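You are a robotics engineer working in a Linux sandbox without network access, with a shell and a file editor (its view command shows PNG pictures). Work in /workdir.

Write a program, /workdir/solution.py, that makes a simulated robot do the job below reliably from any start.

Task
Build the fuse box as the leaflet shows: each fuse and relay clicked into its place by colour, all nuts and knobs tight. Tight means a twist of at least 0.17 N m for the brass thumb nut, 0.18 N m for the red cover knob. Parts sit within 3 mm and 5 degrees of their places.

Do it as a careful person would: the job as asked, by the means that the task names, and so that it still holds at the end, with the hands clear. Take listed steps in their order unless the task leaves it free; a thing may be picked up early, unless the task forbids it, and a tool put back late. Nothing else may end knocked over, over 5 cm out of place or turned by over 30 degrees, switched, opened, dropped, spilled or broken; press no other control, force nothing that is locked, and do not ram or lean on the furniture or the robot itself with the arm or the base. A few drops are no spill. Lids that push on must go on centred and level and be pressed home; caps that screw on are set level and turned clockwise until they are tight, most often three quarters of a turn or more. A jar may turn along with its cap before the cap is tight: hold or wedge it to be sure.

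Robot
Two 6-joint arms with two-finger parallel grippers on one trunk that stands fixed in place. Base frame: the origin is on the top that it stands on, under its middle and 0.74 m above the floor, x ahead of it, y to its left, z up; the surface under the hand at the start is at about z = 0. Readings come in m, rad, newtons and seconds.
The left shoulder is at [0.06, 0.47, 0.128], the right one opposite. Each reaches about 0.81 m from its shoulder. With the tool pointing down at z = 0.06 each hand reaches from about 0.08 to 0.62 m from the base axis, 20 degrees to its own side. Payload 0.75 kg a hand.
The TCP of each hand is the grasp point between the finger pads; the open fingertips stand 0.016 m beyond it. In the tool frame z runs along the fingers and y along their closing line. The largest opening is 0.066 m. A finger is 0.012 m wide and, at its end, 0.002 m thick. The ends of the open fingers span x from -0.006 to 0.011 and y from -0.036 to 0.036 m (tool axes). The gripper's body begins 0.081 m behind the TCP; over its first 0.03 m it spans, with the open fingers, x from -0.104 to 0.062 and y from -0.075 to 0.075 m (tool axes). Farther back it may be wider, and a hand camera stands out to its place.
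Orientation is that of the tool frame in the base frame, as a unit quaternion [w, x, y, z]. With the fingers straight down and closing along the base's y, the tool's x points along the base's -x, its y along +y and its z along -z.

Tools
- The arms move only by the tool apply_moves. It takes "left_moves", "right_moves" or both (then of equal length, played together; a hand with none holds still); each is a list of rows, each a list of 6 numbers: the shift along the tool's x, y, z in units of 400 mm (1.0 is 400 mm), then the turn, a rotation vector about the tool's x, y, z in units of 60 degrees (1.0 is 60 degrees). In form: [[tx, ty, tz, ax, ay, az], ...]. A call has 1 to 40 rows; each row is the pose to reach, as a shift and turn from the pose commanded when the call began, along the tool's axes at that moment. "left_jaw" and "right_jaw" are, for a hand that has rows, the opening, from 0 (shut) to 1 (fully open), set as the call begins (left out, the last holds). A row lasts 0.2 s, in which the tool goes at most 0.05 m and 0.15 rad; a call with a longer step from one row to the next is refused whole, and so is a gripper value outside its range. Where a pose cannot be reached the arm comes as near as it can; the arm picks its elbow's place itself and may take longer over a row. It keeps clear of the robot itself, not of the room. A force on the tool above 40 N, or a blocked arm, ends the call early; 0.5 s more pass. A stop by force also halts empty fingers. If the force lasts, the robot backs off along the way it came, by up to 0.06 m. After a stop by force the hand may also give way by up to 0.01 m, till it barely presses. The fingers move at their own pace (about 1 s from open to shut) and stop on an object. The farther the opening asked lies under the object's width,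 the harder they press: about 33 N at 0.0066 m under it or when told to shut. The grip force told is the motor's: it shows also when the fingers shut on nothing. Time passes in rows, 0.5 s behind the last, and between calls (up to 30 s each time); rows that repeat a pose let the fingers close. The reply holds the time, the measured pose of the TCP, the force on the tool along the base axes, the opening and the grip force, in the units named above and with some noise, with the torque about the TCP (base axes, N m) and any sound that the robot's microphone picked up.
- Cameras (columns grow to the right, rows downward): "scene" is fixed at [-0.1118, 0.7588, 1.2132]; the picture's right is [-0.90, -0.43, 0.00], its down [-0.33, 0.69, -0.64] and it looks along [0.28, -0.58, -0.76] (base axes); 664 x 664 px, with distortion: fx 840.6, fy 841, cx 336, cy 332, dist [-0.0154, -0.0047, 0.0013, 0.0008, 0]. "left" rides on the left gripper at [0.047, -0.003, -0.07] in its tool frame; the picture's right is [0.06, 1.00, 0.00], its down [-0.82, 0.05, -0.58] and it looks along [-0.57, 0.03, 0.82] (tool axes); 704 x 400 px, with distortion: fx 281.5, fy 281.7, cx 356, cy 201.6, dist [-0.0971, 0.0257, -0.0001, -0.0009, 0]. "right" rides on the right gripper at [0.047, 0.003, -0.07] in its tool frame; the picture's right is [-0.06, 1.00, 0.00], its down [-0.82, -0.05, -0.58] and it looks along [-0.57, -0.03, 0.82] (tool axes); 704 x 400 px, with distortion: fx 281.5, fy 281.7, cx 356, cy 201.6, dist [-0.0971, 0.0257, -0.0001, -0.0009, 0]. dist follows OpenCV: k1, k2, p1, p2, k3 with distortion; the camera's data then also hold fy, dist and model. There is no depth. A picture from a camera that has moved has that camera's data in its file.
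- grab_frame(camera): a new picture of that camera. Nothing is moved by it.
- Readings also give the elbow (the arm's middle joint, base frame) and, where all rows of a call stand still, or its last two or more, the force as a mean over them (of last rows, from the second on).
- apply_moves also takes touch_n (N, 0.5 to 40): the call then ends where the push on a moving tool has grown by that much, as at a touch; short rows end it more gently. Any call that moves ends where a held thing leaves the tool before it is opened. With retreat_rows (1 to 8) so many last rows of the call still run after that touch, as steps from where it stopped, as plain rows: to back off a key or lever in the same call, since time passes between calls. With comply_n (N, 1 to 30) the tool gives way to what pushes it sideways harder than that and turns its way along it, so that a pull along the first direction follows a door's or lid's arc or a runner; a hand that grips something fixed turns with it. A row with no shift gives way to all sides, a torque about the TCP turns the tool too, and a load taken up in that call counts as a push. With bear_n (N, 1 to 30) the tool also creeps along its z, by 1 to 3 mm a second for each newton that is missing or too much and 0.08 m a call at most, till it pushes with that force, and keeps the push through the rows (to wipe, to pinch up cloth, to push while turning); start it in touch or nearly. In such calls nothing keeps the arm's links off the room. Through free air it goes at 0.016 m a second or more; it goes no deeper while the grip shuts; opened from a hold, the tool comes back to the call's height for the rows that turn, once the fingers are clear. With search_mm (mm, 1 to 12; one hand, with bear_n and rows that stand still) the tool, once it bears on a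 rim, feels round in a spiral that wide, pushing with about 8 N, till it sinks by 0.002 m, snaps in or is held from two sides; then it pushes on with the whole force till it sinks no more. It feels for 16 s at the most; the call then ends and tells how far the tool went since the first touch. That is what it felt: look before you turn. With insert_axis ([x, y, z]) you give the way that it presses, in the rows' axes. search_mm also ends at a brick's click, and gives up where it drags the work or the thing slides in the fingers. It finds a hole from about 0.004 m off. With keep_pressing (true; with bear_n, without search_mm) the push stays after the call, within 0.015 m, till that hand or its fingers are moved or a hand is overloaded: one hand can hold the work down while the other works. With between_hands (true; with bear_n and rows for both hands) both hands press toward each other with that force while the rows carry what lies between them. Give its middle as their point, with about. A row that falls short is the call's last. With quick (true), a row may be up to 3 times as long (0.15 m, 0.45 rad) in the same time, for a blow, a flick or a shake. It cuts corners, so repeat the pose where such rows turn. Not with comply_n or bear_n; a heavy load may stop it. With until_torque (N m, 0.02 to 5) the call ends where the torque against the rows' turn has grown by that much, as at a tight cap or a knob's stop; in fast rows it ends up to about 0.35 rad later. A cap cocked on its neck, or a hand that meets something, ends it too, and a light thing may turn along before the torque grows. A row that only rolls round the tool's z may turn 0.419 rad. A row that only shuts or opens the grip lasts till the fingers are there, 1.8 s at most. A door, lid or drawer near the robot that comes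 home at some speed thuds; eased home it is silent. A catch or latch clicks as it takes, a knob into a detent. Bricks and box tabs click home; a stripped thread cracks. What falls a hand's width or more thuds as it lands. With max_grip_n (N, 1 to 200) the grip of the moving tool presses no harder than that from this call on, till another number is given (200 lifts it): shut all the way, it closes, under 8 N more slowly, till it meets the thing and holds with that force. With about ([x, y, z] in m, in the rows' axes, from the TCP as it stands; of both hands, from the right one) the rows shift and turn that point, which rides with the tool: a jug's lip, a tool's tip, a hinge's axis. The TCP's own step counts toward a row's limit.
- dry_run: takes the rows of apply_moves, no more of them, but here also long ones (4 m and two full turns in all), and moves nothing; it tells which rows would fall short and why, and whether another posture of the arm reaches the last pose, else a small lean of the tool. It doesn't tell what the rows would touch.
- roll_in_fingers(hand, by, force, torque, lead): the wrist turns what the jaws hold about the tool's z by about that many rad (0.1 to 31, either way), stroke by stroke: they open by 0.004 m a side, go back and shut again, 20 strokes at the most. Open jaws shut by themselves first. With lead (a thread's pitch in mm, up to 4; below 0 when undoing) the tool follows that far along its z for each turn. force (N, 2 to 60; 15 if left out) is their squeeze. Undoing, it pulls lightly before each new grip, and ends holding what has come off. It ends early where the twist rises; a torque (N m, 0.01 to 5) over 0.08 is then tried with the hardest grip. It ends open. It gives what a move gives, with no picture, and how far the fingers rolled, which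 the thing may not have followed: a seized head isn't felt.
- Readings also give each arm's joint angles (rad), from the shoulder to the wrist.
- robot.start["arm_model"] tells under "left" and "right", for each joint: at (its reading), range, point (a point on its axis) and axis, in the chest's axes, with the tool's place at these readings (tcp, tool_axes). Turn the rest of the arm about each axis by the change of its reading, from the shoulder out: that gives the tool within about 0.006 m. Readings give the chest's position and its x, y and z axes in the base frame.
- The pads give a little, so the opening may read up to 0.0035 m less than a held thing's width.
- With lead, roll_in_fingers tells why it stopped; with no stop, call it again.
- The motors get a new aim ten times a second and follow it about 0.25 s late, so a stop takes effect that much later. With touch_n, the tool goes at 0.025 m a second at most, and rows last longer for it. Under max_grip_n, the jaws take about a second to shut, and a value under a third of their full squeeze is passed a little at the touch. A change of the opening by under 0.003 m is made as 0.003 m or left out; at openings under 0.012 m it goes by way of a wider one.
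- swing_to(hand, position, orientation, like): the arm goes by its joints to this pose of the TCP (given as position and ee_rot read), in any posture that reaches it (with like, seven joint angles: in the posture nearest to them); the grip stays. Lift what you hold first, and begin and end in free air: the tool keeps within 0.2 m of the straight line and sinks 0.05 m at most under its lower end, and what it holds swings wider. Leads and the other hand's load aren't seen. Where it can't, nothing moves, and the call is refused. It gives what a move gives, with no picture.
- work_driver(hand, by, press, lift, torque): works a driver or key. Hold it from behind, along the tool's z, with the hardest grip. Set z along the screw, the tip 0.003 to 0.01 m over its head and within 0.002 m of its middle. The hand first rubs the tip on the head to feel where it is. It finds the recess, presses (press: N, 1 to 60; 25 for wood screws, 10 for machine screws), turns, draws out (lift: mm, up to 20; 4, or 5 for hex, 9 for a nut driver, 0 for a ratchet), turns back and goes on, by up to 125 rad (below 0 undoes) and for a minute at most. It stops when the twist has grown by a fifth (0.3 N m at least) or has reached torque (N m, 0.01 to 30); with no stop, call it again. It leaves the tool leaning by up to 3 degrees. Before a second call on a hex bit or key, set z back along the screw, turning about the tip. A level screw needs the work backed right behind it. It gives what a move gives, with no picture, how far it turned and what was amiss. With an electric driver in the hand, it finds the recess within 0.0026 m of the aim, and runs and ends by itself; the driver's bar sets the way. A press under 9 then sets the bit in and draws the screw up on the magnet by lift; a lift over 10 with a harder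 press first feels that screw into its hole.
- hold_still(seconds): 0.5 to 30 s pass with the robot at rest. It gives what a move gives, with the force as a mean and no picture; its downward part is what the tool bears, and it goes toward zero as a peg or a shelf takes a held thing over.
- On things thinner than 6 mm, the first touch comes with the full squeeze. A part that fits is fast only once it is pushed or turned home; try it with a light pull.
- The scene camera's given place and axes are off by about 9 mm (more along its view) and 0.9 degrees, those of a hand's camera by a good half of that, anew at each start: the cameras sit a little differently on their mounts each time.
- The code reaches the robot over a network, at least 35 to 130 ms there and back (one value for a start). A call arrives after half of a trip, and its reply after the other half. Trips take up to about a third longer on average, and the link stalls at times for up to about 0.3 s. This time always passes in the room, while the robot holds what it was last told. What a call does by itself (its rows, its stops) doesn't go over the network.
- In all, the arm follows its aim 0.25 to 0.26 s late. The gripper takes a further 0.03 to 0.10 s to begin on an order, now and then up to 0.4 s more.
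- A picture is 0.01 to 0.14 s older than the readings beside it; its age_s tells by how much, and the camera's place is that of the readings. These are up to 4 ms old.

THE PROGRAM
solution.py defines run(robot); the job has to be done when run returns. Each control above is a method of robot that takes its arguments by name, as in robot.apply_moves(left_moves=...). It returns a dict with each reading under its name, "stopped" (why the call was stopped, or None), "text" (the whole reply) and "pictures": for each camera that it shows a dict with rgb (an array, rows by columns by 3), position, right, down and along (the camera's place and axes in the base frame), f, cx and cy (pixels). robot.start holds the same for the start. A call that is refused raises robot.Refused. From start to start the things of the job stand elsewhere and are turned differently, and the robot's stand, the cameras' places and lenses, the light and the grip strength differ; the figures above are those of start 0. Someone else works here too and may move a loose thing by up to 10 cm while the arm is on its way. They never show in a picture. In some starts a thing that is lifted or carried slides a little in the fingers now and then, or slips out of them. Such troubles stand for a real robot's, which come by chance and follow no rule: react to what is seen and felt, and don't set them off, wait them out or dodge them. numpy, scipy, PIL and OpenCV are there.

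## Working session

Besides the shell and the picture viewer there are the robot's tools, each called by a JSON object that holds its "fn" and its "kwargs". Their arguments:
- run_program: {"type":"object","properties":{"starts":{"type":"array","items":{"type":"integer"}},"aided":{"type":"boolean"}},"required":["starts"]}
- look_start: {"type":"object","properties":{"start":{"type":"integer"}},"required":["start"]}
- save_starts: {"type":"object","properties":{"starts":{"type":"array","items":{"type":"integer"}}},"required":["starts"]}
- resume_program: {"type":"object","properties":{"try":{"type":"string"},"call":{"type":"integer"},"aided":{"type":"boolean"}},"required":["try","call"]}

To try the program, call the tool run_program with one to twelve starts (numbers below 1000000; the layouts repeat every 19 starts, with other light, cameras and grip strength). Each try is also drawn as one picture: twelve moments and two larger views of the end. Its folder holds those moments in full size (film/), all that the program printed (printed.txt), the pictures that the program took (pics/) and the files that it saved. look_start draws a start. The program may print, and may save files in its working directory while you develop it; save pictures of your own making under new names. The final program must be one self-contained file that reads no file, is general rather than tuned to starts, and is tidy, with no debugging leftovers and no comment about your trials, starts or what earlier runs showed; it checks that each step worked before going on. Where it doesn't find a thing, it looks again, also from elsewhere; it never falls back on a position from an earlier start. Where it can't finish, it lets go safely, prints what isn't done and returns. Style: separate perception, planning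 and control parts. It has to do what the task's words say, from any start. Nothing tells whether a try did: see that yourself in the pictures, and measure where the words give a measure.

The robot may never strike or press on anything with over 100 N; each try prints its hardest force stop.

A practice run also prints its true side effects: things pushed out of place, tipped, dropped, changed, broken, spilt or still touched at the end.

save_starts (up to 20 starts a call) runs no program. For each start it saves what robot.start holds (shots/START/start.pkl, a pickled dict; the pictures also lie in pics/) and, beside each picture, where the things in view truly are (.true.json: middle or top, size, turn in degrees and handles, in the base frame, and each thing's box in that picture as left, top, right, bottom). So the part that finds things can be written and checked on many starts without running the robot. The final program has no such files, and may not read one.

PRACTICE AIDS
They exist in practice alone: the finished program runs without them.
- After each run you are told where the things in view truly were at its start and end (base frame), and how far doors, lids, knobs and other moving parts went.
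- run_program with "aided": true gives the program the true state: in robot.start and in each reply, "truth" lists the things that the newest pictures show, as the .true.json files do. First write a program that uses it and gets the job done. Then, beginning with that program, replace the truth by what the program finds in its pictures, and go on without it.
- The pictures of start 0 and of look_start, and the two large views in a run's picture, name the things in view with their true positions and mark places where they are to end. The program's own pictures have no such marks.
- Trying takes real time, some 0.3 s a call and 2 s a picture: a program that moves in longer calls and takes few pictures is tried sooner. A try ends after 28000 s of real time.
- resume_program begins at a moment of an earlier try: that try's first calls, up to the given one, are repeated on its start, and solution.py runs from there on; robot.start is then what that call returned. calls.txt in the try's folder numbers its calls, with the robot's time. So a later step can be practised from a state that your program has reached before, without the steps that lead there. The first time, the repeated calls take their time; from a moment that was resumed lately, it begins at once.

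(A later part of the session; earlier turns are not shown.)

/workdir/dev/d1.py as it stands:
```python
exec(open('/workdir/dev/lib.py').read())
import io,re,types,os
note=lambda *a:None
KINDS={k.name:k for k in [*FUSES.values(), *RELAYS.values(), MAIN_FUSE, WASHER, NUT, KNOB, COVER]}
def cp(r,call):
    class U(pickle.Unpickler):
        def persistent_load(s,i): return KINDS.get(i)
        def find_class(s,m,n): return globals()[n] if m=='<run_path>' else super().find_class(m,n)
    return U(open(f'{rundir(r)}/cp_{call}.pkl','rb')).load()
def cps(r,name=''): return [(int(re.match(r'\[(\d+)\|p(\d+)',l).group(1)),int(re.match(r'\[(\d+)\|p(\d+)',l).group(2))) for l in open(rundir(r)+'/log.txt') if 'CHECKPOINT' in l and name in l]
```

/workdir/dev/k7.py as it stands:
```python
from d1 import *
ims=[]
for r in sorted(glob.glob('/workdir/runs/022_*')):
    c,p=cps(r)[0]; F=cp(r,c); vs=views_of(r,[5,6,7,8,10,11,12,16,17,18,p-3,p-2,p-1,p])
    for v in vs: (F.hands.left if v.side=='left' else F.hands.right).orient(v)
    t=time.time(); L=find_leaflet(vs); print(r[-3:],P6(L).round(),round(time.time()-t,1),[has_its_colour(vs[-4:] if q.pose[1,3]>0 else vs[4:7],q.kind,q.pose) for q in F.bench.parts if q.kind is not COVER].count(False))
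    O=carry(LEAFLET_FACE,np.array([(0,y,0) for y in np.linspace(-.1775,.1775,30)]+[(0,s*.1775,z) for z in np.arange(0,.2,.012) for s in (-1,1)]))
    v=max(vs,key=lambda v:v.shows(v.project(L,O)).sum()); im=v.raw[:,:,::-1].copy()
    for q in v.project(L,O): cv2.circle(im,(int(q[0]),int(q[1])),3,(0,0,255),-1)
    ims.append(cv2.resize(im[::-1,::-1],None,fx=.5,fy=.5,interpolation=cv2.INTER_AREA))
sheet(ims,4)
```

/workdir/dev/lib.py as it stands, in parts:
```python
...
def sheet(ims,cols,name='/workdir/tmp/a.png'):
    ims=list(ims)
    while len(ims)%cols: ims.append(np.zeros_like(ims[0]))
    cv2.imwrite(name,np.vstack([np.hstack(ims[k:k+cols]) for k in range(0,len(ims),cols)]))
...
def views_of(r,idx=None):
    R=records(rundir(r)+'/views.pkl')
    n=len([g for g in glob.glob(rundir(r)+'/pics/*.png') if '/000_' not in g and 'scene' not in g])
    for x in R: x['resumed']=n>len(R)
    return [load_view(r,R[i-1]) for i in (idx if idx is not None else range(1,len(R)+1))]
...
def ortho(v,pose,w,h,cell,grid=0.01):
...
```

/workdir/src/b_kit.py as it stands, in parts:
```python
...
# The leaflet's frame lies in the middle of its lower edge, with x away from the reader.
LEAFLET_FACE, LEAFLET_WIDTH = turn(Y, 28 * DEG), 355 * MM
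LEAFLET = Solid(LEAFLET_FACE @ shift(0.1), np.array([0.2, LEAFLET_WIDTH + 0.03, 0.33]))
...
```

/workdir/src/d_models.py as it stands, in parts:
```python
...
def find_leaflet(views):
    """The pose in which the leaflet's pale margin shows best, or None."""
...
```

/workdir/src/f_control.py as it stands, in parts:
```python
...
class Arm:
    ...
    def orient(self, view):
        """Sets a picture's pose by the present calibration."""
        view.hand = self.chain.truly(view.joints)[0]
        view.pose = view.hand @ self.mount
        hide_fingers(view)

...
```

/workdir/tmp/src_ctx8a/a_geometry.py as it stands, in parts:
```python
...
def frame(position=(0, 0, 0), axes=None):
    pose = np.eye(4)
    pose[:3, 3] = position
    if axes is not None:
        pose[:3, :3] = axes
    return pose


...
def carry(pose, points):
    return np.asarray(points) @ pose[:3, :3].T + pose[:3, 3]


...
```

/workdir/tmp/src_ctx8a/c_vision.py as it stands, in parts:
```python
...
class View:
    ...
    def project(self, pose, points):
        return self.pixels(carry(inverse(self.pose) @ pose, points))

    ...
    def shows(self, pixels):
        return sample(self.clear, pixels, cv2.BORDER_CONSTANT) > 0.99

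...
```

```bash
cd /workdir; cat src/g_planning.py src/g_zhands.py
```

```text
# ======================================================================================
# Planning
# ======================================================================================

LEANS = -np.arange(0, 41, 4) * DEG
STEEPEST = 52 * DEG  # lean of a hand that lays a part down
WELL_BENT = 0.95  # rad; a straighter elbow makes the arm less exact


@dataclass(eq=False)
class Part:
    kind: Kind
    pose: np.ndarray  # where it last lay
    seat: np.ndarray = None  # its pose in the box's frame, once it is there
    astray: bool = False  # it has to be searched for
    missed: bool = False  # the fingers have just shut beside it
    passed: bool = False  # one arm has laid it down for the other
    fast: bool = False  # it has clicked in or is tight


@dataclass
class Bench:
    """What is known of the work place."""
    fixtures: dict = field(default_factory=dict)
    parts: list = field(default_factory=list)

    @property
    def box(self):
        return self.fixtures["box"]

    def pose_of(self, part):
        return part.pose if part.seat is None else self.box @ part.seat

    def loose(self, kind):
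        return [part for part in self.parts if part.kind is kind and part.seat is None]

    def floor_at(self, point):
        """The height of the table or of the large thing under a point."""
        bodies = [FIXTURES[name][0].moved(levelled(pose, 0)) for name, pose in self.fixtures.items()]
        bodies += [Solid(levelled(cover.pose, 0), LID_SIZE) for cover in self.loose(COVER)]
        return max((body.size[2] for body in bodies if body.distance([np.r_[point[:2], MM]]) < 0),
                   default=0.0)

    def solids(self, without=None):
        fixed = [solid.moved(pose) for name, pose in self.fixtures.items() for solid in FIXTURES[name]]
        return TRUNK + PEDESTALS + fixed + [solid for part in self.parts if part is not without
                                            for solid in solids_of(part.kind, self.pose_of(part))]


def plausibility(kind, pose, solids):
    """1 for a part that rests flat on something; less if it leans, floats or is sunk in."""
    gaps = [min(points[:, 2].min(), clearance(points, solids))
            for points in map(Solid.points, solids_of(kind, pose))]
    slant = abs(wrapped(tilt_of(pose), np.pi / 2)) if kind.round else np.arccos(min(1, abs(pose[2, :3]).max()))
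    return ((1 - 0.6 * ramp(max(min(gaps), -gaps[0]), 2.5 * MM, 12 * MM))
            * (1 - 0.25 * ramp(-min(gaps), 3 * MM, 6 * MM)) * (1 - 0.15 * ramp(slant, 2 * DEG, 6 * DEG)))


def leeway(arm, points):
    """How far points that ride with a hand stay from the robot itself and from the leaflet."""
    from_foot = np.linalg.norm(points - arm.chain.shoulder * [1, 1, 0], axis=1).min() - FOOT_ZONE
    return min(from_foot, clearance(points, arm.shunned) - 10 * MM)


def reaches(arm, hand, ease=0.0, opening=WIDEST / 2, room=0.0):
    return leeway(arm, carry(hand, gripper_points(opening))) > room and arm.chain.ease(hand) > ease


def skyline(points, solids, margin):
    """The height of whatever stands under each point or within a margin of it."""
    tops = np.zeros(len(points))
    for solid in solids:
        heights = solid.points()[:, 2]
        near = solid.distance(points * [1, 1, 0] + heights.mean() * Z) < margin
        tops[near] = np.maximum(tops[near], heights.max())
    return tops


def raised(arm, poses, load, solids, margin=10 * MM):
    """Every other pose of a way, lifted so that the points riding with the tool pass over everything."""
    sweep = np.vstack([carry(pose, load) for pose in poses])
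    tops = skyline(sweep, [solid for solid in solids if solid is not POLE], margin)
    if apart(poses[0], poses[-1]) > 0.08:
        tops = np.maximum(tops, COVER.height)
    rises = (tops + margin - sweep[:, 2]).reshape(len(poses), -1).max(1)
    lowest = np.array([pose[2, 3] for pose in poses])
    heights = np.maximum(lowest, maximum_filter1d(lowest + rises, 5))
    heights = np.minimum(np.maximum.accumulate(heights), np.maximum.accumulate(heights[::-1])[::-1])
    waypoints = []
    for pose, rise in list(zip(poses, heights - lowest))[::2]:
        while rise > 0 and arm.chain.ease(shift(z=rise) @ pose) < -0.03:
            rise = max(0, rise - 5 * MM)
        waypoints.append(shift(z=rise) @ pose)
    return waypoints


def route(arm, goal, load, solids):
    """Waypoints up, across and down: straight if it can be, else arched round the robot."""
    chain, last = arm.chain, arm.chain.solve(goal)
    if last is None:
        raise OutOfReach("it is out of the arm's reach")
    shares = np.linspace(0, 1, 2 * int(max(steps_for(arm.pose, goal, 0.032, 0.12),
                                           abs(chain.swivel(arm.pose, goal)) / 0.2)) + 3)
    straight = [chain.between(arm.pose, goal, share) for share in shares]
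    arched = [chain.truly(arm.joints + (last - arm.joints) * share)[0] for share in shares]
    choices = []
    for bulge, blend in product(np.arange(0, 0.11, 0.02), (0, 0.5, 1)):
        way = raised(arm, [shift(x=bulge * min(1, 4 * share, 4 - 4 * share)) @ between(first, second, blend)
                           for share, first, second in zip(shares, straight, arched)], load, solids)
        lack = -min((min(leeway(arm, carry(pose, load)), 0.1 * (chain.ease(pose) + 0.03))
                     for pose in way[1:-1]), default=0)
        choices.append((max(lack, 0) + 0.1 * bulge + blend * MM, way + [goal]))
        if min(cost for cost, _ in choices) <= 0.1 * bulge + blend * MM:
            break
    return min(choices, key=lambda choice: choice[0])[1]


def viewpoint(arm, point, heading, distance, lean=0.0):
    """A pose within reach from which the camera sees the point between the fingertips."""
    sight = origin(arm.mount) + unit(FINGERTIP - origin(arm.mount)) * distance
    outwards = wrapped(arm.chain.bearing(point) - heading)
    options = (0, 0), (0, 10), (0, 20), (0.25, 0), (0.5, 20), (1, 20), (1, 35), (1, 50)
    for swivel, (share, raised) in product((0, 1, -1, 2, -2), options):
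        hand = hand_pose((0, 0, 0), heading + swivel + share * outwards, lean - raised * DEG)
        hand = frame(point - carry(hand, sight)) @ hand
        if reaches(arm, hand, opening=WIDEST):
            return hand
    raise Setback("it is too far away to be seen")


def tip_for(kind):
    return ROLL_TIP if kind.shape == "nut" else FINGERTIP


def grip_on(kind, pose, heading, lean=0.0):
    """The hand's pose with its fingertips on a part."""
    hand = hand_pose((0, 0, 0), heading, lean)
    if not kind.round:
        hand = frame(axes=(pose @ inverse(levelled(pose)) @ hand)[:3, :3])
    tips = carry(pose, (kind.height - kind.grip_depth) * Z)
    low_corner = min(-lean / (12 * DEG), 1) * 3 * MM * X * (kind is WASHER)
    return frame(tips - carry(hand, tip_for(kind) + low_corner)) @ hand


def grips_on(arm, kind, pose, heading, lean, ease=0.0):
    """The grips from which the arm can lift a part; only a round one may change its heading much."""
    headings = heading + np.arange(0, 360, 15) * DEG if kind.round else [yaw_of(alike(pose, heading))]
    lift = shift(z=POST_SIZE[2] + 15 * MM - pose[2, 3])
    grips = (grip_on(kind, pose, way, lean) for way in headings)
    return (grip for grip in grips if reaches(arm, grip, ease) and reaches(arm, lift @ grip))


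def bend_to_take(arm, part, heading, lean=0.0):
    """How far the elbow is bent when the arm takes a part so; 0 if it cannot."""
    grip = next(grips_on(arm, part.kind, part.pose, heading, lean, 0.05), None)
    return 0.0 if grip is None else arm.chain.solve(grip)[2]


def nearest_first(arms, part):
    """The arms by their distance from a part; fuses and relays are rather the right arm's."""
    point = origin(part.pose) - 0.08 * Y * (part.kind.shape == "block")
    return sorted(arms, key=lambda arm: np.linalg.norm(point - arm.chain.shoulder))


def easiest_take(arms, part):
    """Arm, heading and lean for taking a part wherever it lies, as upright as can be."""
    swivels = [0] if part.kind.round else [0, np.pi]
    for least, lean, arm, swivel in product((WELL_BENT, 0), LEANS, nearest_first(arms, part), swivels):
        heading = arm.chain.bearing(origin(part.pose)) + swivel
        if bend_to_take(arm, part, heading, lean) > least:
            return arm, heading, lean
    raise OutOfReach(f"the {part.kind.name} is out of reach")


def room_for(grip, opening, solids):
    return clearance(carry(shift(z=2 * MM) @ grip, gripper_points(opening)), solids)


def roomiest_grip(arm, part, heading, lean, solids):
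    """The grip on a part that leaves the fingers most room, and the opening to come with."""
    choices = []
    for grip, play in product(grips_on(arm, part.kind, part.pose, heading, lean), mm(10, 7, 4.5)):
        opening = part.kind.size[1] + play
        room = min(room_for(grip, opening, solids), 2 * MM) + play / 5
        choices.append((room / MM - 0.3 * abs(wrapped(heading_of(grip) - heading)), grip, opening))
    if not choices:
        raise OutOfReach(f"the {part.kind.name} is out of reach")
    return max(choices, key=lambda choice: choice[0])[1:]


@dataclass
class Way:
    """Which arm mounts a part, how it leans, and the part's pose in the box's frame."""
    arm: Arm
    lean: float
    seat: np.ndarray
    direct: bool  # the arm can take the part so from where it lies


def best_way(arms, step, part, box):
    """The way with least lean and stretch, and without a change of hands if it can be."""
    choices = []
    handy = step.kind.shape not in ("block", "cover") and not part.passed  # worth passing on
    for arm, (rank, facing) in product(arms, enumerate(step.facings)):
        seat = level(*step.seat, facing * DEG)
        heading, mounted = yaw_of(box @ seat), Part(step.kind, box @ seat)
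        stretch = np.linalg.norm(origin(mounted.pose) - arm.chain.shoulder)
        wound = abs(wrapped(heading - arm.chain.bearing(origin(mounted.pose))))
        for lean in LEANS[:1] if step.kind.round else LEANS:
            grip = grip_on(step.kind, mounted.pose, heading, lean)
            mounting = reaches(arm, grip, 0.05) and bend_to_take(arm, mounted, heading, lean)
            if not mounting:
                continue
            taking = bend_to_take(arm, part, heading, lean)
            direct = taking > (WELL_BENT if handy else 0)
            straightness = max(0, WELL_BENT - min(mounting, taking if direct else mounting))
            cost = (10 * (stretch - lean + straightness) + 0.2 * rank + (wound > 2.4)
                    + (0 if direct else 1 if handy else 100))
            choices.append((cost, Way(arm, lean, seat, direct)))
            if direct and not straightness:
                break
    if not choices:
        raise Setback("neither arm reaches its place")
    return min(choices, key=lambda choice: choice[0])[1]


def stands(part):
    """Whether a part is upright enough to be taken and mounted as it is."""
    return part.kind is COVER or is_upright(part.pose, (6 if part.kind.round else 20) * DEG)


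def slant_of(hold):
    """The hand's lean at which a held part is upright."""
    return wrapped(-np.pi - np.arctan2(hold[0, 2], hold[2, 2]))


def righting(kind, slant):
    """For a part held at a slant: the quarter turns from upright at which it can be laid down,
    the hand's lean that lays it flat, and a lesser one from which it still tips that way."""
    slacks = (25, 10, 25) if kind.shape == "nut" else (0, 25, 25) if kind.shape == "block" else (25, 25, 25)
    for quarters, slack in enumerate(np.array(slacks) * DEG):
        lean = slant - np.sign(slant) * quarters * np.pi / 2
        if abs(lean) - slack < STEEPEST:
            return quarters, lean, np.sign(lean) * max(min(abs(lean), 15 * DEG), abs(lean) - slack)


def side_grips(part):
    """Grips across a part that lies any way up, each with the part's width there."""
    kind, pose = part.kind, part.pose
    if not kind.round:
        ways = [(side * pose[:3, axis], kind.size[axis]) for axis in (1, 0) for side in (1, -1)]
    else:
        across = unit(np.cross(Z, pose[:3, 2] + 1e-6))
        ways = [(turn(pose[:3, 2], angle * DEG)[:3, :3] @ across, kind.size[1]) for angle in range(0, 360, 30)]
    floor = solids_of(kind, pose)[0].points()[:, 2].min()
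    for (way, width), lean, depth in product(ways, np.arange(-40, 41, 10) * DEG, mm(6, 2.5)):
        if abs(way[2]) < 0.72:
            down = unit(way * way[2] - Z)
            hand = frame(axes=np.column_stack([np.cross(way, down), way, down])) @ turn(Y, lean)
            pinch = carry(pose, max(kind.height - depth, kind.height / 2) * Z)
            hand = frame(pinch - carry(hand, PINCH)) @ hand
            yield shift(z=max(0, floor + MM - carry(hand, FINGER_END)[:, 2].min())) @ hand, width


def righting_grip(arms, part, solids):
    """Arm, grip and opening for taking a fallen part so that it can be laid down more upright."""
    choices = []
    solids = solids + solids_of(part.kind, part.pose)[1:]
    for (grip, width), play in product(side_grips(part), mm(10, 5)):
        points = carry(shift(z=MM) @ grip, gripper_points(width + play))
        room = min(clearance(points, solids), points[30:, 2].min() - 4 * MM, 2 * MM) + play / 5
        slant = np.arccos(np.clip(-grip[:3, 2] @ part.pose[:3, 2], -1, 1))
        quarters, _, lean = righting(part.kind, slant)
        effort = slant if turns_in_fingers(part.kind, slant, width) else 4 * quarters + lean ** 2
        choices.append((effort + tilt_of(grip) ** 2 + (width != part.kind.size[1]) - room / MM, grip, width + play))
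    for _, grip, opening in sorted(choices, key=lambda choice: choice[0]):
        for arm in nearest_first(arms, part):
            if works_at(arm, grip, opening):
                return arm, grip, opening
    raise OutOfReach(f"the {part.kind.name} is out of reach")


def works_at(arm, hand, opening):
    return (reaches(arm, hand, 0.05, opening, 6 * MM) and reaches(arm, shift(z=0.09 - hand[2, 3]) @ hand)
            and arm.chain.solve(hand)[2] > 0.7 * WELL_BENT)


def has_room(arm, hand, opening, solids):
    body = gripper_points(opening)
    points = carry(hand, body)
    return (clearance(points, solids) > MM and clearance(points[body[:, 2] < -0.02], solids) > 7 * MM
            and works_at(arm, hand, opening))


def way_out(arms, part, solids):
    """The arm, and its first and last pose, for drawing a part by its top to where it has more room."""
    body = solids_of(part.kind, part.pose)[0].points()
    top = np.r_[body.mean(0)[:2], body[:, 2].max()]
    points = points_of(part.kind, part.pose) * [1, 1, 0] + (body[:, 2].min() + 4 * MM) * Z
    walls = [solid for solid in solids if solid.points()[:, 2].max() > points[0, 2]]
    arm = nearest_first(arms, part)[0]

    def merit(way):
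        rubbing = min(0, *(clearance(points + share * way, walls) for share in (0.15, 0.3, 0.5, 0.75, 1)))
        room = min(clearance(points + way, walls), leeway(arm, points + way) - 0.04, 0.02)
        stretch = abs(np.linalg.norm(top + way - arm.chain.shoulder) - 0.35)
        return 4 * rubbing + room - 0.1 * (np.linalg.norm(way) + stretch)

    def frees(way):
        with suppress(OutOfReach):
            return room_for(*righting_grip([arm], Part(part.kind, frame(way) @ part.pose), solids)[1:], solids) > MM
        return False

    ways = sorted(np.vstack([length * spokes(24) for length in (0.02, 0.04, 0.07)]), key=merit, reverse=True)
    way = frame(next(filter(frees, ways[:20]), ways[0]))
    hands = [hand_pose((0, 0, 0), heading * DEG, lean * DEG) for lean in (0, 25) for heading in range(0, 360, 30)]
    hands = [frame(top - carry(hand, FINGERTIP)) @ hand for hand in hands]
    for hand in sorted(hands, key=lambda hand: -min(room_for(shift(z=5 * MM) @ hand, 8 * MM, solids), 8 * MM)):
        if reaches(arm, hand, opening=8 * MM) and reaches(arm, way @ hand, opening=8 * MM):
            return arm, hand, way @ hand
    raise Setback(f"the {part.kind.name} cannot be got at")


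def free_spots(arms, solids):
    """Spots on the bare table; first those with most room that suit all these arms."""
    spots = np.array(list(product(np.arange(0.1, 0.41, 0.01), np.arange(-0.64, 0.4, 0.01), [0.003])))
    room = np.min([solid.distance(spots) - min(solid.size[2], 0.1) * 0.7 for solid in solids + arms[0].shunned], 0)
    stretch = np.max([abs(np.linalg.norm((spots - arm.chain.shoulder)[:, :2], axis=1) - 0.35) for arm in arms], 0)
    costs = 0.3 * stretch - np.minimum(room, 0.05) + (stretch > 0.22) + (room < 10 * MM)
    while costs.min() < 0.5:
        spot = spots[costs.argmin()]
        costs[np.linalg.norm(spots - spot, axis=1) < 0.025] = 1
        yield spot * [1, 1, 0]


def turns_in_fingers(kind, slant, width):
    """Whether a part held so can be turned upright without laying it down; a fuse would not stand."""
    return kind in FUSES.values() and abs(slant) < 105 * DEG and width > 2 * kind.size[0]


def straightening(arm, hold, rack, solids):
    """Hand poses that turn a fuse upright in the fingers by pushing its blades against a wall
    of the rack, and the fuse's pose at the end."""
    slant, pinch, choices = slant_of(hold), carry(inverse(hold), PINCH), []
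    tip = np.clip(slant, -55 * DEG, 55 * DEG)
    for quarter in range(4):
        depth, length = np.roll(RACK_SIZE[:2], quarter) / 2
        for along in np.arange(-length + 0.02, length - 0.015, 0.025):
            wall = rack @ turn(Z, quarter * np.pi / 2) @ shift(-depth, along, 7 * MM)
            hands = []
            for share, push in zip((1, 1, 0.75, 0.5, 0.25, 0), mm(-6, 0, 1, 1.5, 1.5, 1.5)):
                fuse = wall @ shift(push) @ turn(Z, np.pi * (slant < 0)) @ turn(Y, -tip * share) @ shift(z=BLADES)
                hand = hand_pose((0, 0, 0), heading_of(fuse), (slant - tip) * share)
                hands.append(frame(carry(fuse, pinch) - carry(hand, PINCH)) @ hand)
            room = clearance([carry(wall, -0.04 * X)], solids)
            choices.append((arm.chain.ease(hands[0]) + 50 * room, hands, fuse))
    for _, hands, fuse in sorted(choices, key=lambda choice: -choice[0]):
        if all(has_room(arm, hand, arm.opening, solids) for hand in hands):
            return hands, fuse
    raise Setback("there is no room to turn it upright")


def lowered(hand, kind, hold, spot):
    """The hand's pose, shifted so that its part is at a spot and just down on the table."""
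    lowest = min(points_of(kind, hand @ hold)[:, 2].min(), carry(hand, FINGER_END)[:, 2].min())
    return frame(spot - np.r_[carry(hand @ hold, kind.middle)[:2], lowest]) @ hand


def resting_place(arm, arms, kind, hold, solids):
    """The hand's pose for laying its part down as upright as can be."""
    quarters, exact, lean = righting(kind, slant_of(hold))
    passed_on = arm is arms[0] if kind.shape == "block" else not quarters and abs(lean) < 25 * DEG
    takers = arms if passed_on else [arm]

    def leads_on(laid, heading):
        if not quarters:
            return all(bend_to_take(taker, laid, heading) for taker in takers)
        with suppress(OutOfReach):
            return -righting_grip(takers, laid, solids)[1][:3, 2] @ laid.pose[:3, 2] > 0.45 - (quarters - 1) * 1.4
        return False

    swivels = np.array([0, -30, 30, -60, 60]) * DEG
    for about, spot, swivel in product((0, np.pi), free_spots(takers, solids), swivels):
        heading = heading_of(arm.pose) + about + swivel
        hand = lowered(hand_pose(spot, heading, lean), kind, hold, spot)
        laid = Part(kind, lowered(hand_pose(spot, heading, exact), kind, hold, spot) @ hold)
        if has_room(arm, hand, arm.opening + 9 * MM, solids) and leads_on(laid, heading):
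            return hand
    raise Setback("there is no room to lay it down")


def next_probe(misses):
    """Where a hole most likely is, from the aim, when it was not at these offsets."""
    spots = np.array(list(product(*[np.arange(-12, 13) * 0.2 * MM] * 2, [0.0])))
    odds = np.exp(-np.linalg.norm(spots * [1, 1.3, 1], axis=1) / (0.7 * MM))
    for miss in misses:
        odds *= 1 - 0.9 * np.exp(-(np.linalg.norm((spots - miss)[:, :2], axis=1) / (0.8 * MM)) ** 4)
    return spots[odds.argmax()]


def hang_ups(step):
    """Poses, from its seat, of a part that is caught on the tip of a stud or post."""
    poses = [shift(z=step.entry), shift(z=step.entry / 2)]
    if step.kind.span:
        holes = shift(z=LID_SIZE[2] if step.kind is COVER else STRAP_FOOT)
        poses += [poses[1] @ holes @ turn(Y, side * step.entry / 2 / step.kind.span) @ inverse(holes)
                  for side in (-1, 1)]
    return poses


def stroke_range(arm):
    """Between which angles the wrist can roll from where it is, clear of the trunk."""
    points, ends = gripper_points(WIDEST), []
    for sense, limit in zip((-1, 1), arm.chain.limits[5]):
        by = 0.0
        while sense * (limit - arm.rolled - by) > 0.2 and clearance(
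                carry(arm.pose @ turn(Z, by + 0.1 * sense), points), arm.shunned) > 10 * MM:
            by += 0.1 * sense
        ends.append(by)
    return ends


# ======================================================================================
# The job: handling
# ======================================================================================


def pinched(kind, in_tool):
    """The pose in the tool's frame that a part takes between the shut fingers."""
    pitch = np.arctan2(in_tool[0, 2], in_tool[2, 2])
    crosswise = not kind.round and abs(in_tool[1, 0]) > 0.7
    return frame(origin(in_tool) * [1, 0, 1]) @ turn(Y, pitch) @ turn(Z, crosswise * np.pi / 2)


class Hands:
    """The two arms, of which one at a time works in the middle, and the part that it holds."""

    def __init__(self, robot, bench):
        self.arms = self.left, self.right = Arm(robot, "left"), Arm(robot, "right")
        self.bench, self.working = bench, None
        self.part = self.hold = None  # the held part and its pose in the tool's frame

    def home(self, arm):
        return hand_pose(arm.chain.shoulder * [1, 0.94, 0] + [0.31, 0, 0.2], 0, 0.35)

    def begin(self):
        for arm in sorted(self.arms, key=lambda arm: abs(arm.reading[1, 3])):
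            arm.swing(arm.chain.solve(shift(z=0.03) @ self.home(arm)))

    def park(self):
        if self.working:
            self.travel(self.working, self.home(self.working))
            self.working = None

    def travel(self, arm, goal, opening=WIDEST):
        """Takes a hand to the goal above everything on the way; an empty one opens so far."""
        if self.working is not arm:
            self.park()
        self.working = arm
        if self.part:
            opening = None
            load = np.vstack([gripper_points(arm.opening), points_of(self.part.kind, self.hold)])
        else:
            load = gripper_points(max(opening, arm.opening))
        arm.move(*route(arm, goal, load, self.bench.solids(self.part)), opening=opening)

    @property
    def held_pose(self):
        return self.working.pose @ self.hold

    def hand_for(self, pose):
        """The hand's pose that puts the held part there."""
        return pose @ inverse(self.hold)

    def correct_depth(self, rise):
        """Takes the held part to be so much higher, on the camera's same line of sight."""
        sight = origin(self.hold) - origin(self.working.mount)
        self.hold = frame(sight * rise / (self.working.pose[2, :3] @ sight)) @ self.hold

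    def grasp(self, arm, part, grip, opening):
        kind = part.kind
        room = room_for(grip, opening, self.bench.solids(part))
        note('  room', round(room * 1000, 1))  #DEV
        if room < (MM if part.missed else -2.5 * MM):
            raise OutOfReach("the fingers have no room round it")
        self.travel(arm, shift(z=kind.grip_depth + 12 * MM) @ grip, opening)
        arm.dip(grip, tip_for(kind), 2 * MM if kind is WASHER else 0, within=0.8 * MM)
        lying = part.pose
        if kind is WASHER and lying[2, 3] < self.bench.floor_at(origin(lying)) + 3 * MM:
            arm.sink(FINGERTIP, lying[2, 3] - 8 * MM)
            arm.move(shift(z=arm.pose[2, 3] - grip[2, 3] - MM) @ grip, push=3)
            lying = levelled(lying, carry(arm.pose, FINGERTIP)[2])
        arm.shut(LIGHT_SQUEEZE if kind is WASHER else FULL_SQUEEZE)
        note('  grasp', kind.name, 'tips', (carry(arm.pose, tip_for(kind)) - carry(grip, tip_for(kind))) * 1000, 'w', arm.opening, arm.reply[arm.side + '_grip_force'])  #DEV
        part.missed = not arm.holds(kind)
        if part.missed:
            arm.open_to(opening)
            part.astray = True
            raise Setback(f"the fingers missed the {kind.name}")
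        self.part, self.hold = part, pinched(kind, inverse(arm.pose) @ lying)
        arm.move(shift(z=18 * MM) @ arm.pose, speed=0.04)

    def draw_out(self, part):
        """Slides a part out of a corner with the fingertips pressing lightly on it."""
        part.astray = True
        arm, start, end = way_out(self.arms, part, self.bench.solids(part))
        note('  DRAW', arm.side, (origin(end) - origin(start)) * 1000, round(heading_of(start) / DEG), round(lean_of(start) / DEG))  #DEV
        self.travel(arm, shift(z=15 * MM) @ start, 12 * MM if part.kind.round else 5 * MM)
        arm.dip(start, FINGERTIP, 2 * MM, within=MM)
        arm.move(shift(z=arm.pose[2, 3] - end[2, 3] - 2.5 * MM) @ end, speed=0.02)
        part.missed = False

    def straighten(self):
        """Turns the held fuse upright between the fingers."""
        arm, part = self.working, self.part
        hands, upright = straightening(arm, self.hold, self.bench.fixtures["rack"], self.bench.solids(part))
        self.travel(arm, shift(z=10 * MM) @ hands[0])
        part.pose = self.held_pose
        arm.dip(hands[0], PINCH, 0, within=MM)
        arm.shut(SLACK_SQUEEZE)
        arm.look()  #DEV
        arm.move(*hands[1:], speed=0.015)
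        note('  straightened', P6(upright), round(slant_of(self.hold) / DEG), gap(hands[-1], arm.pose)[:3] * 1000, arm.reply[arm.side + '_contact_force'], arm.reply[arm.side + '_grip_force']); arm.look()  #DEV
        arm.shut()
        self.hold = inverse(hands[-1]) @ upright
        arm.move(frame((origin(hands[0]) - origin(hands[1])) + 15 * MM * Z) @ hands[-1], speed=0.04)

    def set_down(self, hand):
        """Lays the held part on the table."""
        arm, part = self.working, self.part
        self.travel(arm, shift(z=15 * MM) @ hand)
        arm.move(hand, speed=0.04)
        note('  laid', part.kind.name, P6(self.held_pose), 'lean', round(lean_of(hand) / DEG), arm.reply[arm.side + '_contact_force'])  #DEV
        self.let_go()
        part.pose = levelled(part.pose, 0)
        self.withdraw()

    def let_go(self, seat=None):
        part, self.part = self.part, None
        part.pose, part.seat = self.held_pose, seat
        self.working.open_to(self.working.opening + 9 * MM)

    def withdraw(self):
        """Lifts the hand straight up over everything."""
        arm = self.working
        rise = max(POST_SIZE[2] + 8 * MM - carry(arm.pose, FINGERTIP)[2], 0)
        arm.move(shift(z=rise + 5 * MM) @ arm.pose, speed=0.1)
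        arm.steady()

    def notice_loss(self):
        if self.part and not self.working.holds(self.part.kind):
            share = min(1.0, 0.04 / (apart(self.held_pose, self.part.pose) + MM))
            self.part.pose, self.part.astray = levelled(between(self.held_pose, self.part.pose, share), 0), True
            self.part = None
```

```bash
cd /workdir/dev; cat > k9.py <<'E'
from d1 import *
ims=[]
for r in sorted(glob.glob('/workdir/runs/022_*'))[1:7]:
    c,p=cps(r)[0]; F=cp(r,c); vs=views_of(r,[5,6,7,8,10,11,12,16,17,18,p-3,p-2,p-1,p])
    for v in vs: (F.hands.left if v.side=='left' else F.hands.right).orient(v)
    L=find_leaflet(vs)
    O=carry(LEAFLET_FACE,np.array([(0,y,z) for y in np.linspace(-.25,.25,30) for z in (0,.05,.1,.15)]))
    v=max(vs,key=lambda v:v.shows(v.project(L,O)).sum())
    # plane coordinates: x -> -y of leaflet, y -> z of face
    pl=L@LEAFLET_FACE@frame((0,0,.08),np.column_stack([-Y,Z,-X]))
    ims.append(ortho(v,pl,.7,.26,.001,.05))
sheet(ims,2)
E
OMP_NUM_THREADS=1 timeout 500 python3 k9.py
```

```text
(no output)
```

View /workdir/tmp/a.png

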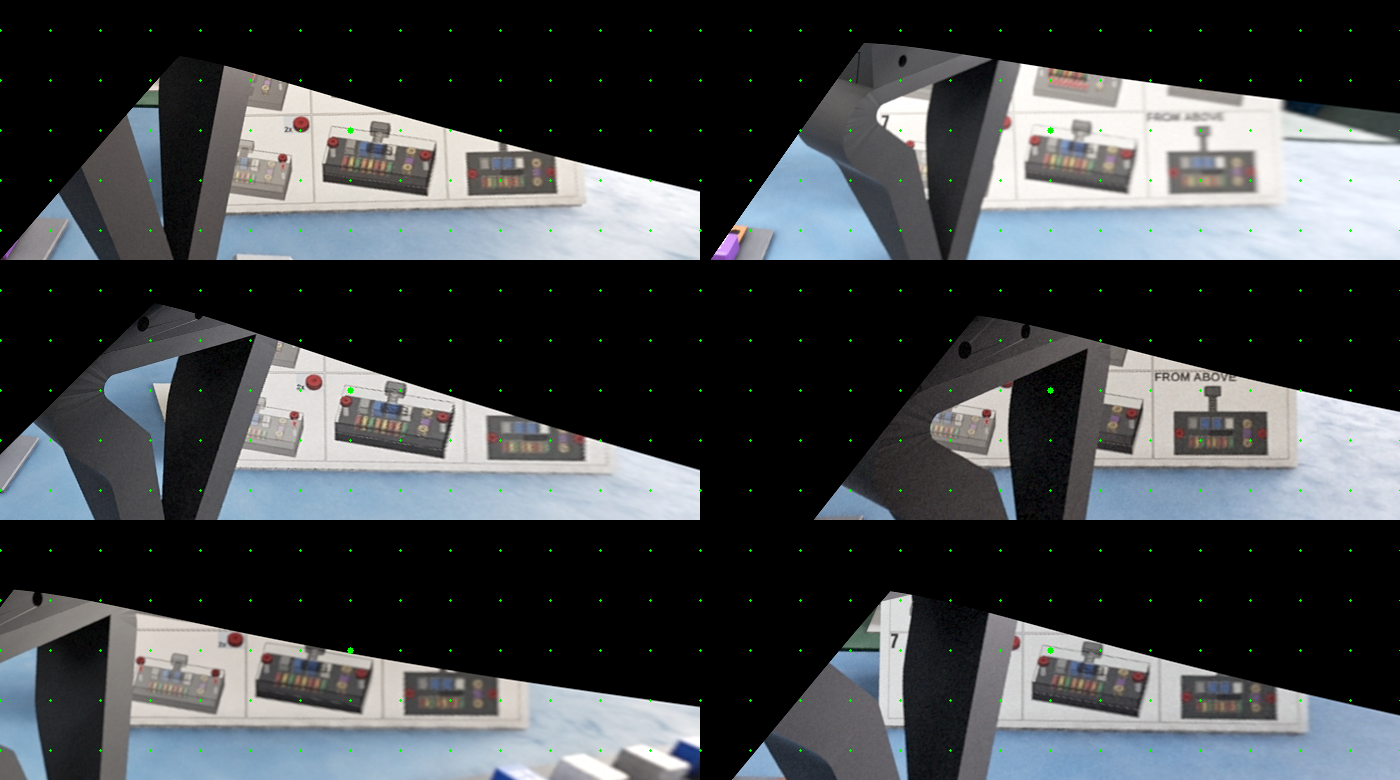

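```bash
cd /workdir/dev; sed -i 's/turn(Y, 28 \* DEG), 355 \* MM/turn(Y, 28 * DEG), 425 * MM/' ../src/b_kit.py; sed -i 's/\.1775/.2125/g' k7.py; OMP_NUM_THREADS=1 timeout 550 python3 k7.py
```

```text
100 [ 528. -200.    0.    0.    0.    0.] 2.7 0
102 [ 464. -176.    0.    0.    0.    6.] 2.7 0
103 [ 504. -272.    0.    0.    0.   10.] 3.0 0
104 [ 464. -232.    0.    0.    0.   14.] 3.0 0
105 [488. -72.   0.   0.   0.  -4.] 3.0 0
107 [ 440. -256.    0.    0.    0.  -14.] 2.8 0
115 [ 520. -208.    0.    0.    0.    0.] 2.7 0
116 [ 432. -192.    0.    0.    0.   -6.] 2.8 0
120 [ 456. -104.    0.    0.    0.    0.] 2.7 0
125 [ 464. -272.    0.    0.    0.  -12.] 2.7 0
t98 [ 496. -288.    0.    0.    0.   -2.] 2.9 0
t99 [ 472. -168.    0.    0.    0.   12.] 2.7 0
```

View /workdir/tmp/a.png

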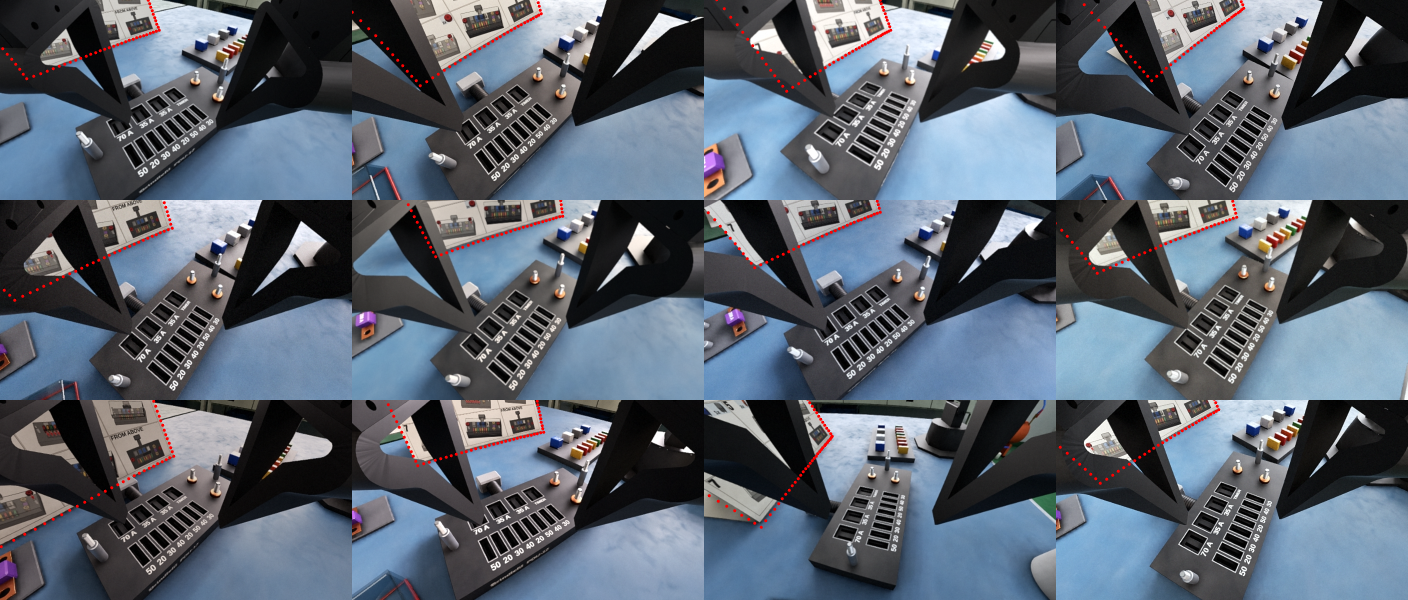

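```bash
cd /workdir; cat src/f_control.py; cat dev/mock.py
```

```text
# ======================================================================================
# Control
# ======================================================================================

ROW_UNITS = np.repeat([0.4, 60 * DEG], 3)
ROW_LIMITS = 0.049, 0.147
ROW_TIME = 0.2
ROWS_PER_CALL = 40
FULL_SQUEEZE, LIGHT_SQUEEZE, SLACK_SQUEEZE = 200, 15, 9  # N


class Setback(Exception):
    """A step did not go as planned."""


class OutOfReach(Setback):
    """The hand cannot get to where it is needed."""


def reading_of(reply, side):
    w, x, y, z = reply[side + "_ee_rot"]
    return frame(reply[side + "_position"], Rotation.from_quat([x, y, z, w]).as_matrix())


def steps_for(start, goal, length, angle):
    difference = gap(start, goal)
    return max(np.linalg.norm(difference[:3]) / length, np.linalg.norm(difference[3:]) / angle)


class Arm:
    """Moves one arm in true coordinates and takes pictures with its camera."""

    def __init__(self, robot, side):
        start = robot.start
        chest = frame(start["chest position"], np.transpose(start["chest axes"]))
        self.robot, self.side = robot, side
        self.chain = Chain(start["arm_model"][side], chest)
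        self.shunned = TRUNK + [FAR_SIDE]  # what is too tall to pass over
        self.clicks = 0
        self.read(start)
        self.commanded = self.reading
        self.mount = inverse(self.reading) @ View(start["pictures"][side]).pose

    def read(self, reply):
        self.reply = reply  #DEV
        self.reading = reading_of(reply, self.side)
        angles = np.array(reply[self.side + "_joint angles"])[self.chain.used]
        self.joints = self.chain.refined(angles, self.reading)
        self.opening = reply[self.side + "_width"]
        self.clicks += any(sound in str(reply.get("heard")) for sound in ("snap", "click"))

    @property
    def pose(self):
        return self.chain.truly(self.joints)[0]

    @property
    def rolled(self):
        return self.chain.sense * self.joints[5]

    def look(self):
        view = View(self.robot.grab_frame(camera=self.side)["pictures"][self.side])
        view.joints, view.opening = self.joints, self.opening
        self.orient(view)
        keep(self, view)  #DEV
        return view

    def orient(self, view):
        """Sets a picture's pose by the present calibration."""
        view.hand = self.chain.truly(view.joints)[0]
        view.pose = view.hand @ self.mount
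        hide_fingers(view)

    def swing(self, joints):
        """Goes to these joint readings through free air; the commanded pose is known after it."""
        aim = self.chain.forward(joints - self.chain.lag(joints)[0])[0]
        x, y, z, w = Rotation.from_matrix(aim[:3, :3]).as_quat().tolist()
        posture = np.zeros(7)
        posture[self.chain.used] = joints
        self.read(self.robot.swing_to(hand=self.side, position=origin(aim).tolist(),
                                      orientation=[w, x, y, z], like=posture.tolist()))
        self.commanded = aim

    def steady(self):
        """Commands the pose where the arm rests; stops and long series of calls blur it."""
        with suppress(self.robot.Refused):
            self.swing(self.joints)

    def play(self, rows, opening=None, **options):
        """One call with shifts and turns from the commanded pose; gives why it stopped, if it did."""
        options[self.side + "_moves"] = (np.array(rows) / ROW_UNITS).tolist()
        if opening is not None:
            options[self.side + "_jaw"] = float(np.clip(opening / WIDEST, 0, 1))
        reply = self.robot.apply_moves(**options)
        self.read(reply)
        self.commanded = self.commanded @ twist(rows[-1])
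        fell_short = "out of reach" in reply["text"]
        if reply["stopped"] or fell_short:
            self.commanded = self.reading
            self.steady()
        if fell_short:
            note('   SHORT', reply['text'].split('arm can:')[1][:110].split('\n')[0], self.joints)  #DEV
            raise OutOfReach("the arm fell short")
        return reply["stopped"]

    def send(self, aims, opening=None):
        rows = [self.commanded]
        for aim in aims:
            start, count = rows[-1], int(steps_for(rows[-1], aim, *ROW_LIMITS)) + 1
            rows += [between(start, aim, (index + 1) / count) for index in range(count)]
        for first in range(1, len(rows), ROWS_PER_CALL):
            stop = self.play([untwist(inverse(self.commanded) @ row)
                              for row in rows[first:first + ROWS_PER_CALL]], opening)
            if stop:
                raise Setback(stop)

    def track(self, goals, speed):
        """Joint readings along straight lines through the goals, easing off at the end."""
        poses = [self.pose]
        for goal in goals:
            start = poses[-1]
            count = int(max(steps_for(start, goal, speed * ROW_TIME, 0.13),
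                            abs(self.chain.swivel(start, goal)) / 0.13) + 0.999)
            poses += [self.chain.between(start, goal, (index + 1) / count) for index in range(count)]
        poses = poses[:-1] or poses
        poses += [between(poses[-1], goals[-1], share) for share in (0.6, 0.9, 1)]
        path = [self.joints]
        for pose in poses[1:]:
            path.append(self.chain.solve(pose, path[-1]))
            if path[-1] is None:
                raise OutOfReach("it is out of the arm's reach")
        return path

    def move(self, *goals, speed=0.18, opening=None, push=0.0):
        """Follows straight lines, aiming ahead of sag and friction; ends pushing down so hard."""
        path, aims, sense = self.track(goals, speed), [], np.zeros(6)
        for index, joints in enumerate(path[1:]):
            sag, friction = self.chain.lag(joints)
            sense = np.clip(sense + (joints - path[index]) / 0.0008, -1, 1)
            aims.append(joints - sag + friction * sense)
        if push:
            strain = self.chain.strain(joints, -push * Z)
            strain += friction * np.clip(strain / 0.002, -1, 1)
            aims += [joints - sag + strain * share for share in (0.5, 0.7, 0.85, 1, 1)]
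        else:
            aims += [aims[-1], aims[-1], joints - sag]
        self.send([self.chain.forward(aim)[0] for aim in aims], opening)
        moved(self, path, sense, goals[-1], push)  #DEV

    def nudge(self, change):
        """Turns some joints a little while friction holds the others."""
        sag, friction = self.chain.lag(self.joints)
        before = self.joints  #DEV
        rest = self.joints + change - sag
        aims = [rest + friction * np.sign(change)] * 3 + [rest]
        self.send([self.chain.forward(aim)[0] for aim in aims])
        nudged(self, before, change)  #DEV

    def slopes(self, point):
        """How a point that rides with the tool moves and swivels with each joint."""
        pose, jacobian = self.chain.truly(self.joints)
        return np.vstack([jacobian[:3] + np.cross(jacobian[3:].T, pose[:3, :3] @ point).T, jacobian[5]])

    def settle(self, goal, point, within, height_within=0.8 * MM):
        """Brings a point that rides with the tool exactly to where it is at the goal."""
        self.steady()
        if steps_for(self.pose, goal, 5 * MM, 1.3 * DEG) > 1:
            self.move(goal, speed=0.05)
        for _ in range(8):
            miss = np.r_[carry(goal, point) - carry(self.pose, point), gap(self.pose, goal)[5]]
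            slopes = self.slopes(point)
            used = [0 if abs(unit(slopes[:3, 0]) @ miss[:3]) > 1.3 * MM else 3, 1, 4, 5]
            wanted = np.linalg.solve(slopes[:, used], miss)
            levers = np.r_[np.linalg.norm(slopes[:3, used[:3]], axis=0), 0.07]
            needed = abs(wanted) * levers > [within, height_within, within, within]
            if not needed.any():
                break
            change, before = np.zeros(6), self.joints
            change[used] = wanted * needed
            self.nudge(change)
            if abs(self.joints - before)[2] > 0.006:  # the elbow was to stay
                note('    runaway', (self.joints - before) * 1000)  #DEV
                self.steady()
            else:
                self.chain.learn(change, self.joints - before)
        note('    settled', _, (carry(self.pose, point) - carry(goal, point)) * 1000, self.chain.extra_lag.ravel() * 1000)  #DEV

    def lower(self, point, by):
        """Lowers a riding point by the shoulder alone; gives how far it sank."""
        before = carry(self.pose, point)[2]
        self.nudge(-np.eye(6)[1] * by / self.slopes(point)[2, 1])
        return before - carry(self.pose, point)[2]

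    def dip(self, goal, point, below, within, above=3.5 * MM):
        """Lowers a riding point exactly through its place at the goal."""
        slope = self.slopes(point)[:3, 1]
        self.settle(frame(slope / slope[2] * above) @ goal, point, within, 0.4 * above)
        self.lower(point, (carry(self.pose, point) - carry(goal, point))[2] + below)

    def sink(self, point, height):
        """Lowers a riding point in gentle steps; tells whether it got down to the height."""
        for _ in range(5):
            if carry(self.pose, point)[2] < height or self.lower(point, 3.5 * MM) < MM:
                break
        return carry(self.pose, point)[2] < height

    def roll(self, angle, speed, **options):
        """Turns the wrist alone; gives how far it went and whether a twist stopped it."""
        count, before = min(int(abs(angle) / speed / ROW_TIME) + 1, ROWS_PER_CALL), self.rolled
        stop = self.play([np.eye(6)[5] * angle * (index + 1) / count for index in range(count)], **options)
        return self.rolled - before, "torque" in str(stop)

    def open_to(self, opening):
        self.send([self.commanded] * 2, opening)

    def shut(self, squeeze=FULL_SQUEEZE):
        self.play(np.zeros((2, 6)), 0, max_grip_n=squeeze)

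    def holds(self, kind):
        return abs(self.opening + MM - kind.size[:2]).min() < 3.5 * MM


# kinematic dry run of the job logic: perfect vision, no physics
exec(open('/workdir/dev/lib.py').read())
import traceback
note=keep=moved=nudged=checkpoint=lambda *a:None
class Mock:
    class Refused(Exception): pass
    def __init__(s,n):
        s.start=start_of(n); s.t=0; s.calls=0; s.pics=0; s.kind=None; s.turned=0; s.warn=set()
        s.a={h:Arm(s,h) for h in('left','right')}; s.cmd={h:a.reading for h,a in s.a.items()}; s.q={h:a.joints for h,a in s.a.items()}; s.w={h:.066 for h in s.a}
    def reply(s,h,**k):
        c=s.a[h].chain; q=s.q[h]+c.lag(s.q[h])[0]; P=c.forward(q)[0]; x,y,z,w=Rotation.from_matrix(P[:3,:3]).as_quat(); a=np.zeros(7); a[c.used]=q; s.calls+=1
        return {h+'_position':origin(P),h+'_ee_rot':[w,x,y,z],h+'_joint angles':a,h+'_width':s.w[h],h+'_contact_force':0,h+'_moment':0,h+'_grip_force':0,'stopped':None,'text':'',**k}
    def swing_to(s,hand,position,orientation,like):
        w,x,y,z=orientation; s.cmd[hand]=frame(position,Rotation.from_quat([x,y,z,w]).as_matrix()); c=s.a[hand].chain; s.q[hand]=c.solve(s.cmd[hand],np.array(like)[c.used]); s.t+=1; return s.reply(hand)
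    def grab_frame(s,camera): s.pics+=1; return s.start
    def apply_moves(s,**k):
        h='left' if 'left_moves' in k else 'right'; c=s.a[h].chain; last=P0=s.cmd[h]; assert len(k[h+'_moves'])<=40
        F=s.F; w=s.w[h]
        if h+'_jaw' in k: s.w[h]=k[h+'_jaw']*.066 or s.kind.size[1]-.001
        for i,r in enumerate(k[h+'_moves']):
            P=P0@twist(np.array(r)*ROW_UNITS); assert steps_for(last,P,.05,.419 if not np.any(r[:5]) else .15)<=1; last=P; s.q[h]=c.solve(P,s.q[h])
            if (s.q[h]<c.limits[:,0]).any() or (s.q[h]>c.limits[:,1]).any(): s.warn.add(f'limit {h} {np.argmax((s.q[h]<c.limits[:,0])|(s.q[h]>c.limits[:,1]))+1} {s.step}')
            if s.q[h][4]<.2: s.warn.add(f'wrist {h} {s.step}')
            if np.linalg.norm(carry(P,gripper_points(w+np.clip(s.w[h]-w,-.013*i,.013*i)))-c.shoulder*[1,1,0],axis=1).min()<.128: s.warn.add(f'foot {h} {s.step} {[f.name for f in traceback.extract_stack()[3:-3]][-4:]}')
            if s.kind and i%2==0:
                o=w+np.clip(s.w[h]-w,-.013*i,.013*i); pts=gripper_points(o); pts=pts[pts[:,2]<.012]
                d=clearance(carry(c.forward(s.q[h]+c.lag(s.q[h])[0])[0],pts),F.bench.solids(s.part))
                if d<-.001 and not s.pushing:
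                    W=carry(c.forward(s.q[h]+c.lag(s.q[h])[0])[0],pts); so=min(F.bench.solids(s.part),key=lambda o:o.distance(W).min()); j=so.distance(W).argmin()
                    s.warn.add(f'hit {h} {s.step} {[f.name for f in traceback.extract_stack()[3:-3]][-4:]} {(so.size*1000).round()} z{pts[j,2]*1000:.0f} {d*1000:.0f}')
        s.t+=.2*len(k[h+'_moves'])+.6; x={}; s.cmd[h]=last
        if 'until_torque' in k:
            s.turned+=r[5]*ROW_UNITS[5]
            if s.turned>4: x['stopped']='torque'
        r=s.reply(h,heard='snap' if s.pushing else None,**x)
        if x: s.cmd[h]=reading_of(r,h)
        return r
fit_model=lambda views,model,guess,spread:(model(np.array([.1,.1,.2])),Fit(guess,200,1.,np.eye(6)*1e-8))[1]
refine=lambda views,model,pose,guess,spread:Fit(guess,200,1.,np.eye(6)*1e-8)
find_mount=lambda views,told:told
calibrate=lambda S:{s.thing:TRUE[s.thing] for s in S}; calibrate.last=np.zeros(2)
find_landmark=lambda view,name,scales=1:Fit(TRUE[name],200,1.,np.eye(6)*1e-8)
sort_by_colour=lambda v,p,k:list(k)
Lookout.discover=lambda s,views,kind,middle,astray=None:TRUE[kind]
_mv=Arm.move
def mv(s,*g,**k): s.robot.pushing=k.get('push',0)>10; _mv(s,*g,**k); s.robot.pushing=False if not k.get('push') else s.robot.pushing
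Arm.move=mv
_tr=Arm.track
def tr(s,goals,speed):
    try: return _tr(s,goals,speed)
    except Setback:
        print([f.name for f in traceback.extract_stack()[1:]],s.side,s.joints,P6(s.pose),[(P6(g),round(s.chain.ease(g),2)) for g in goals]); raise
Arm.track=tr; ATTEMPTS=1
_sc=Fitter.screw
def sc(s,step,part): part.seat=s.way.seat@shift(z=.002); return _sc(s,step,part)
Fitter.screw=sc
for n in map(int,sys.argv[1:]):
    T={t['name']:t for t in truth(n)}; L=lambda t,z=0:level(*t['centre'][:2],z,np.radians(t['yaw']))
    off=round((np.mean([t['centre'][1] for t in truth(n) if 'blade' in t['name']])+.45)/.05)*.05; tray=level(.38,.16+off,0,-np.pi/2)
    TRUE={'box':L(T['fuse box body'])@shift(y=-.034),'cover':L(T['clear cover']),'rack':level(.26,-.45+off,0,-np.pi/2),'tray':tray,MAIN_FUSE:[L(T['main fuse'],.006)@turn(Z,np.pi/2)],
          WASHER:[tray@frame(p) for p in PEGS],NUT:[tray@shift(-.015,0,.006),tray@shift(-.065,.022,.006)],KNOB:[tray@shift(-.075,-.025,.006),tray@shift(-.107,.02,.006)]}
    r=Mock(n); r.step='survey'; F=r.F=Fitter(r); t0=time.time(); ways=[]
    try:
        F.hands.begin(); F.lookout.survey_right(); F.lookout.survey_left(); ts=[round(r.t)]
        for st in STEPS:
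            r.kind=st.kind; r.turned=0; r.step=str(st); r.part=F.bench.loose(st.kind)[0]; F.complete(st); ts.append(round(r.t)); ways.append(F.way.arm.side[0]+(str(round(-F.way.lean/DEG)) if F.way.lean else ''))
        F.leave()
    except Exception: traceback.print_exc()
    print(n,' '.join(ways),'t',ts[0],np.diff(ts)[[0,1,3,5,10,-3,-2,-1]] if len(ts)>20 else ts,round(r.t),'calls',r.calls,'pics',r.pics,'cpu',round(time.time()-t0),sorted(r.warn),flush=True)
```

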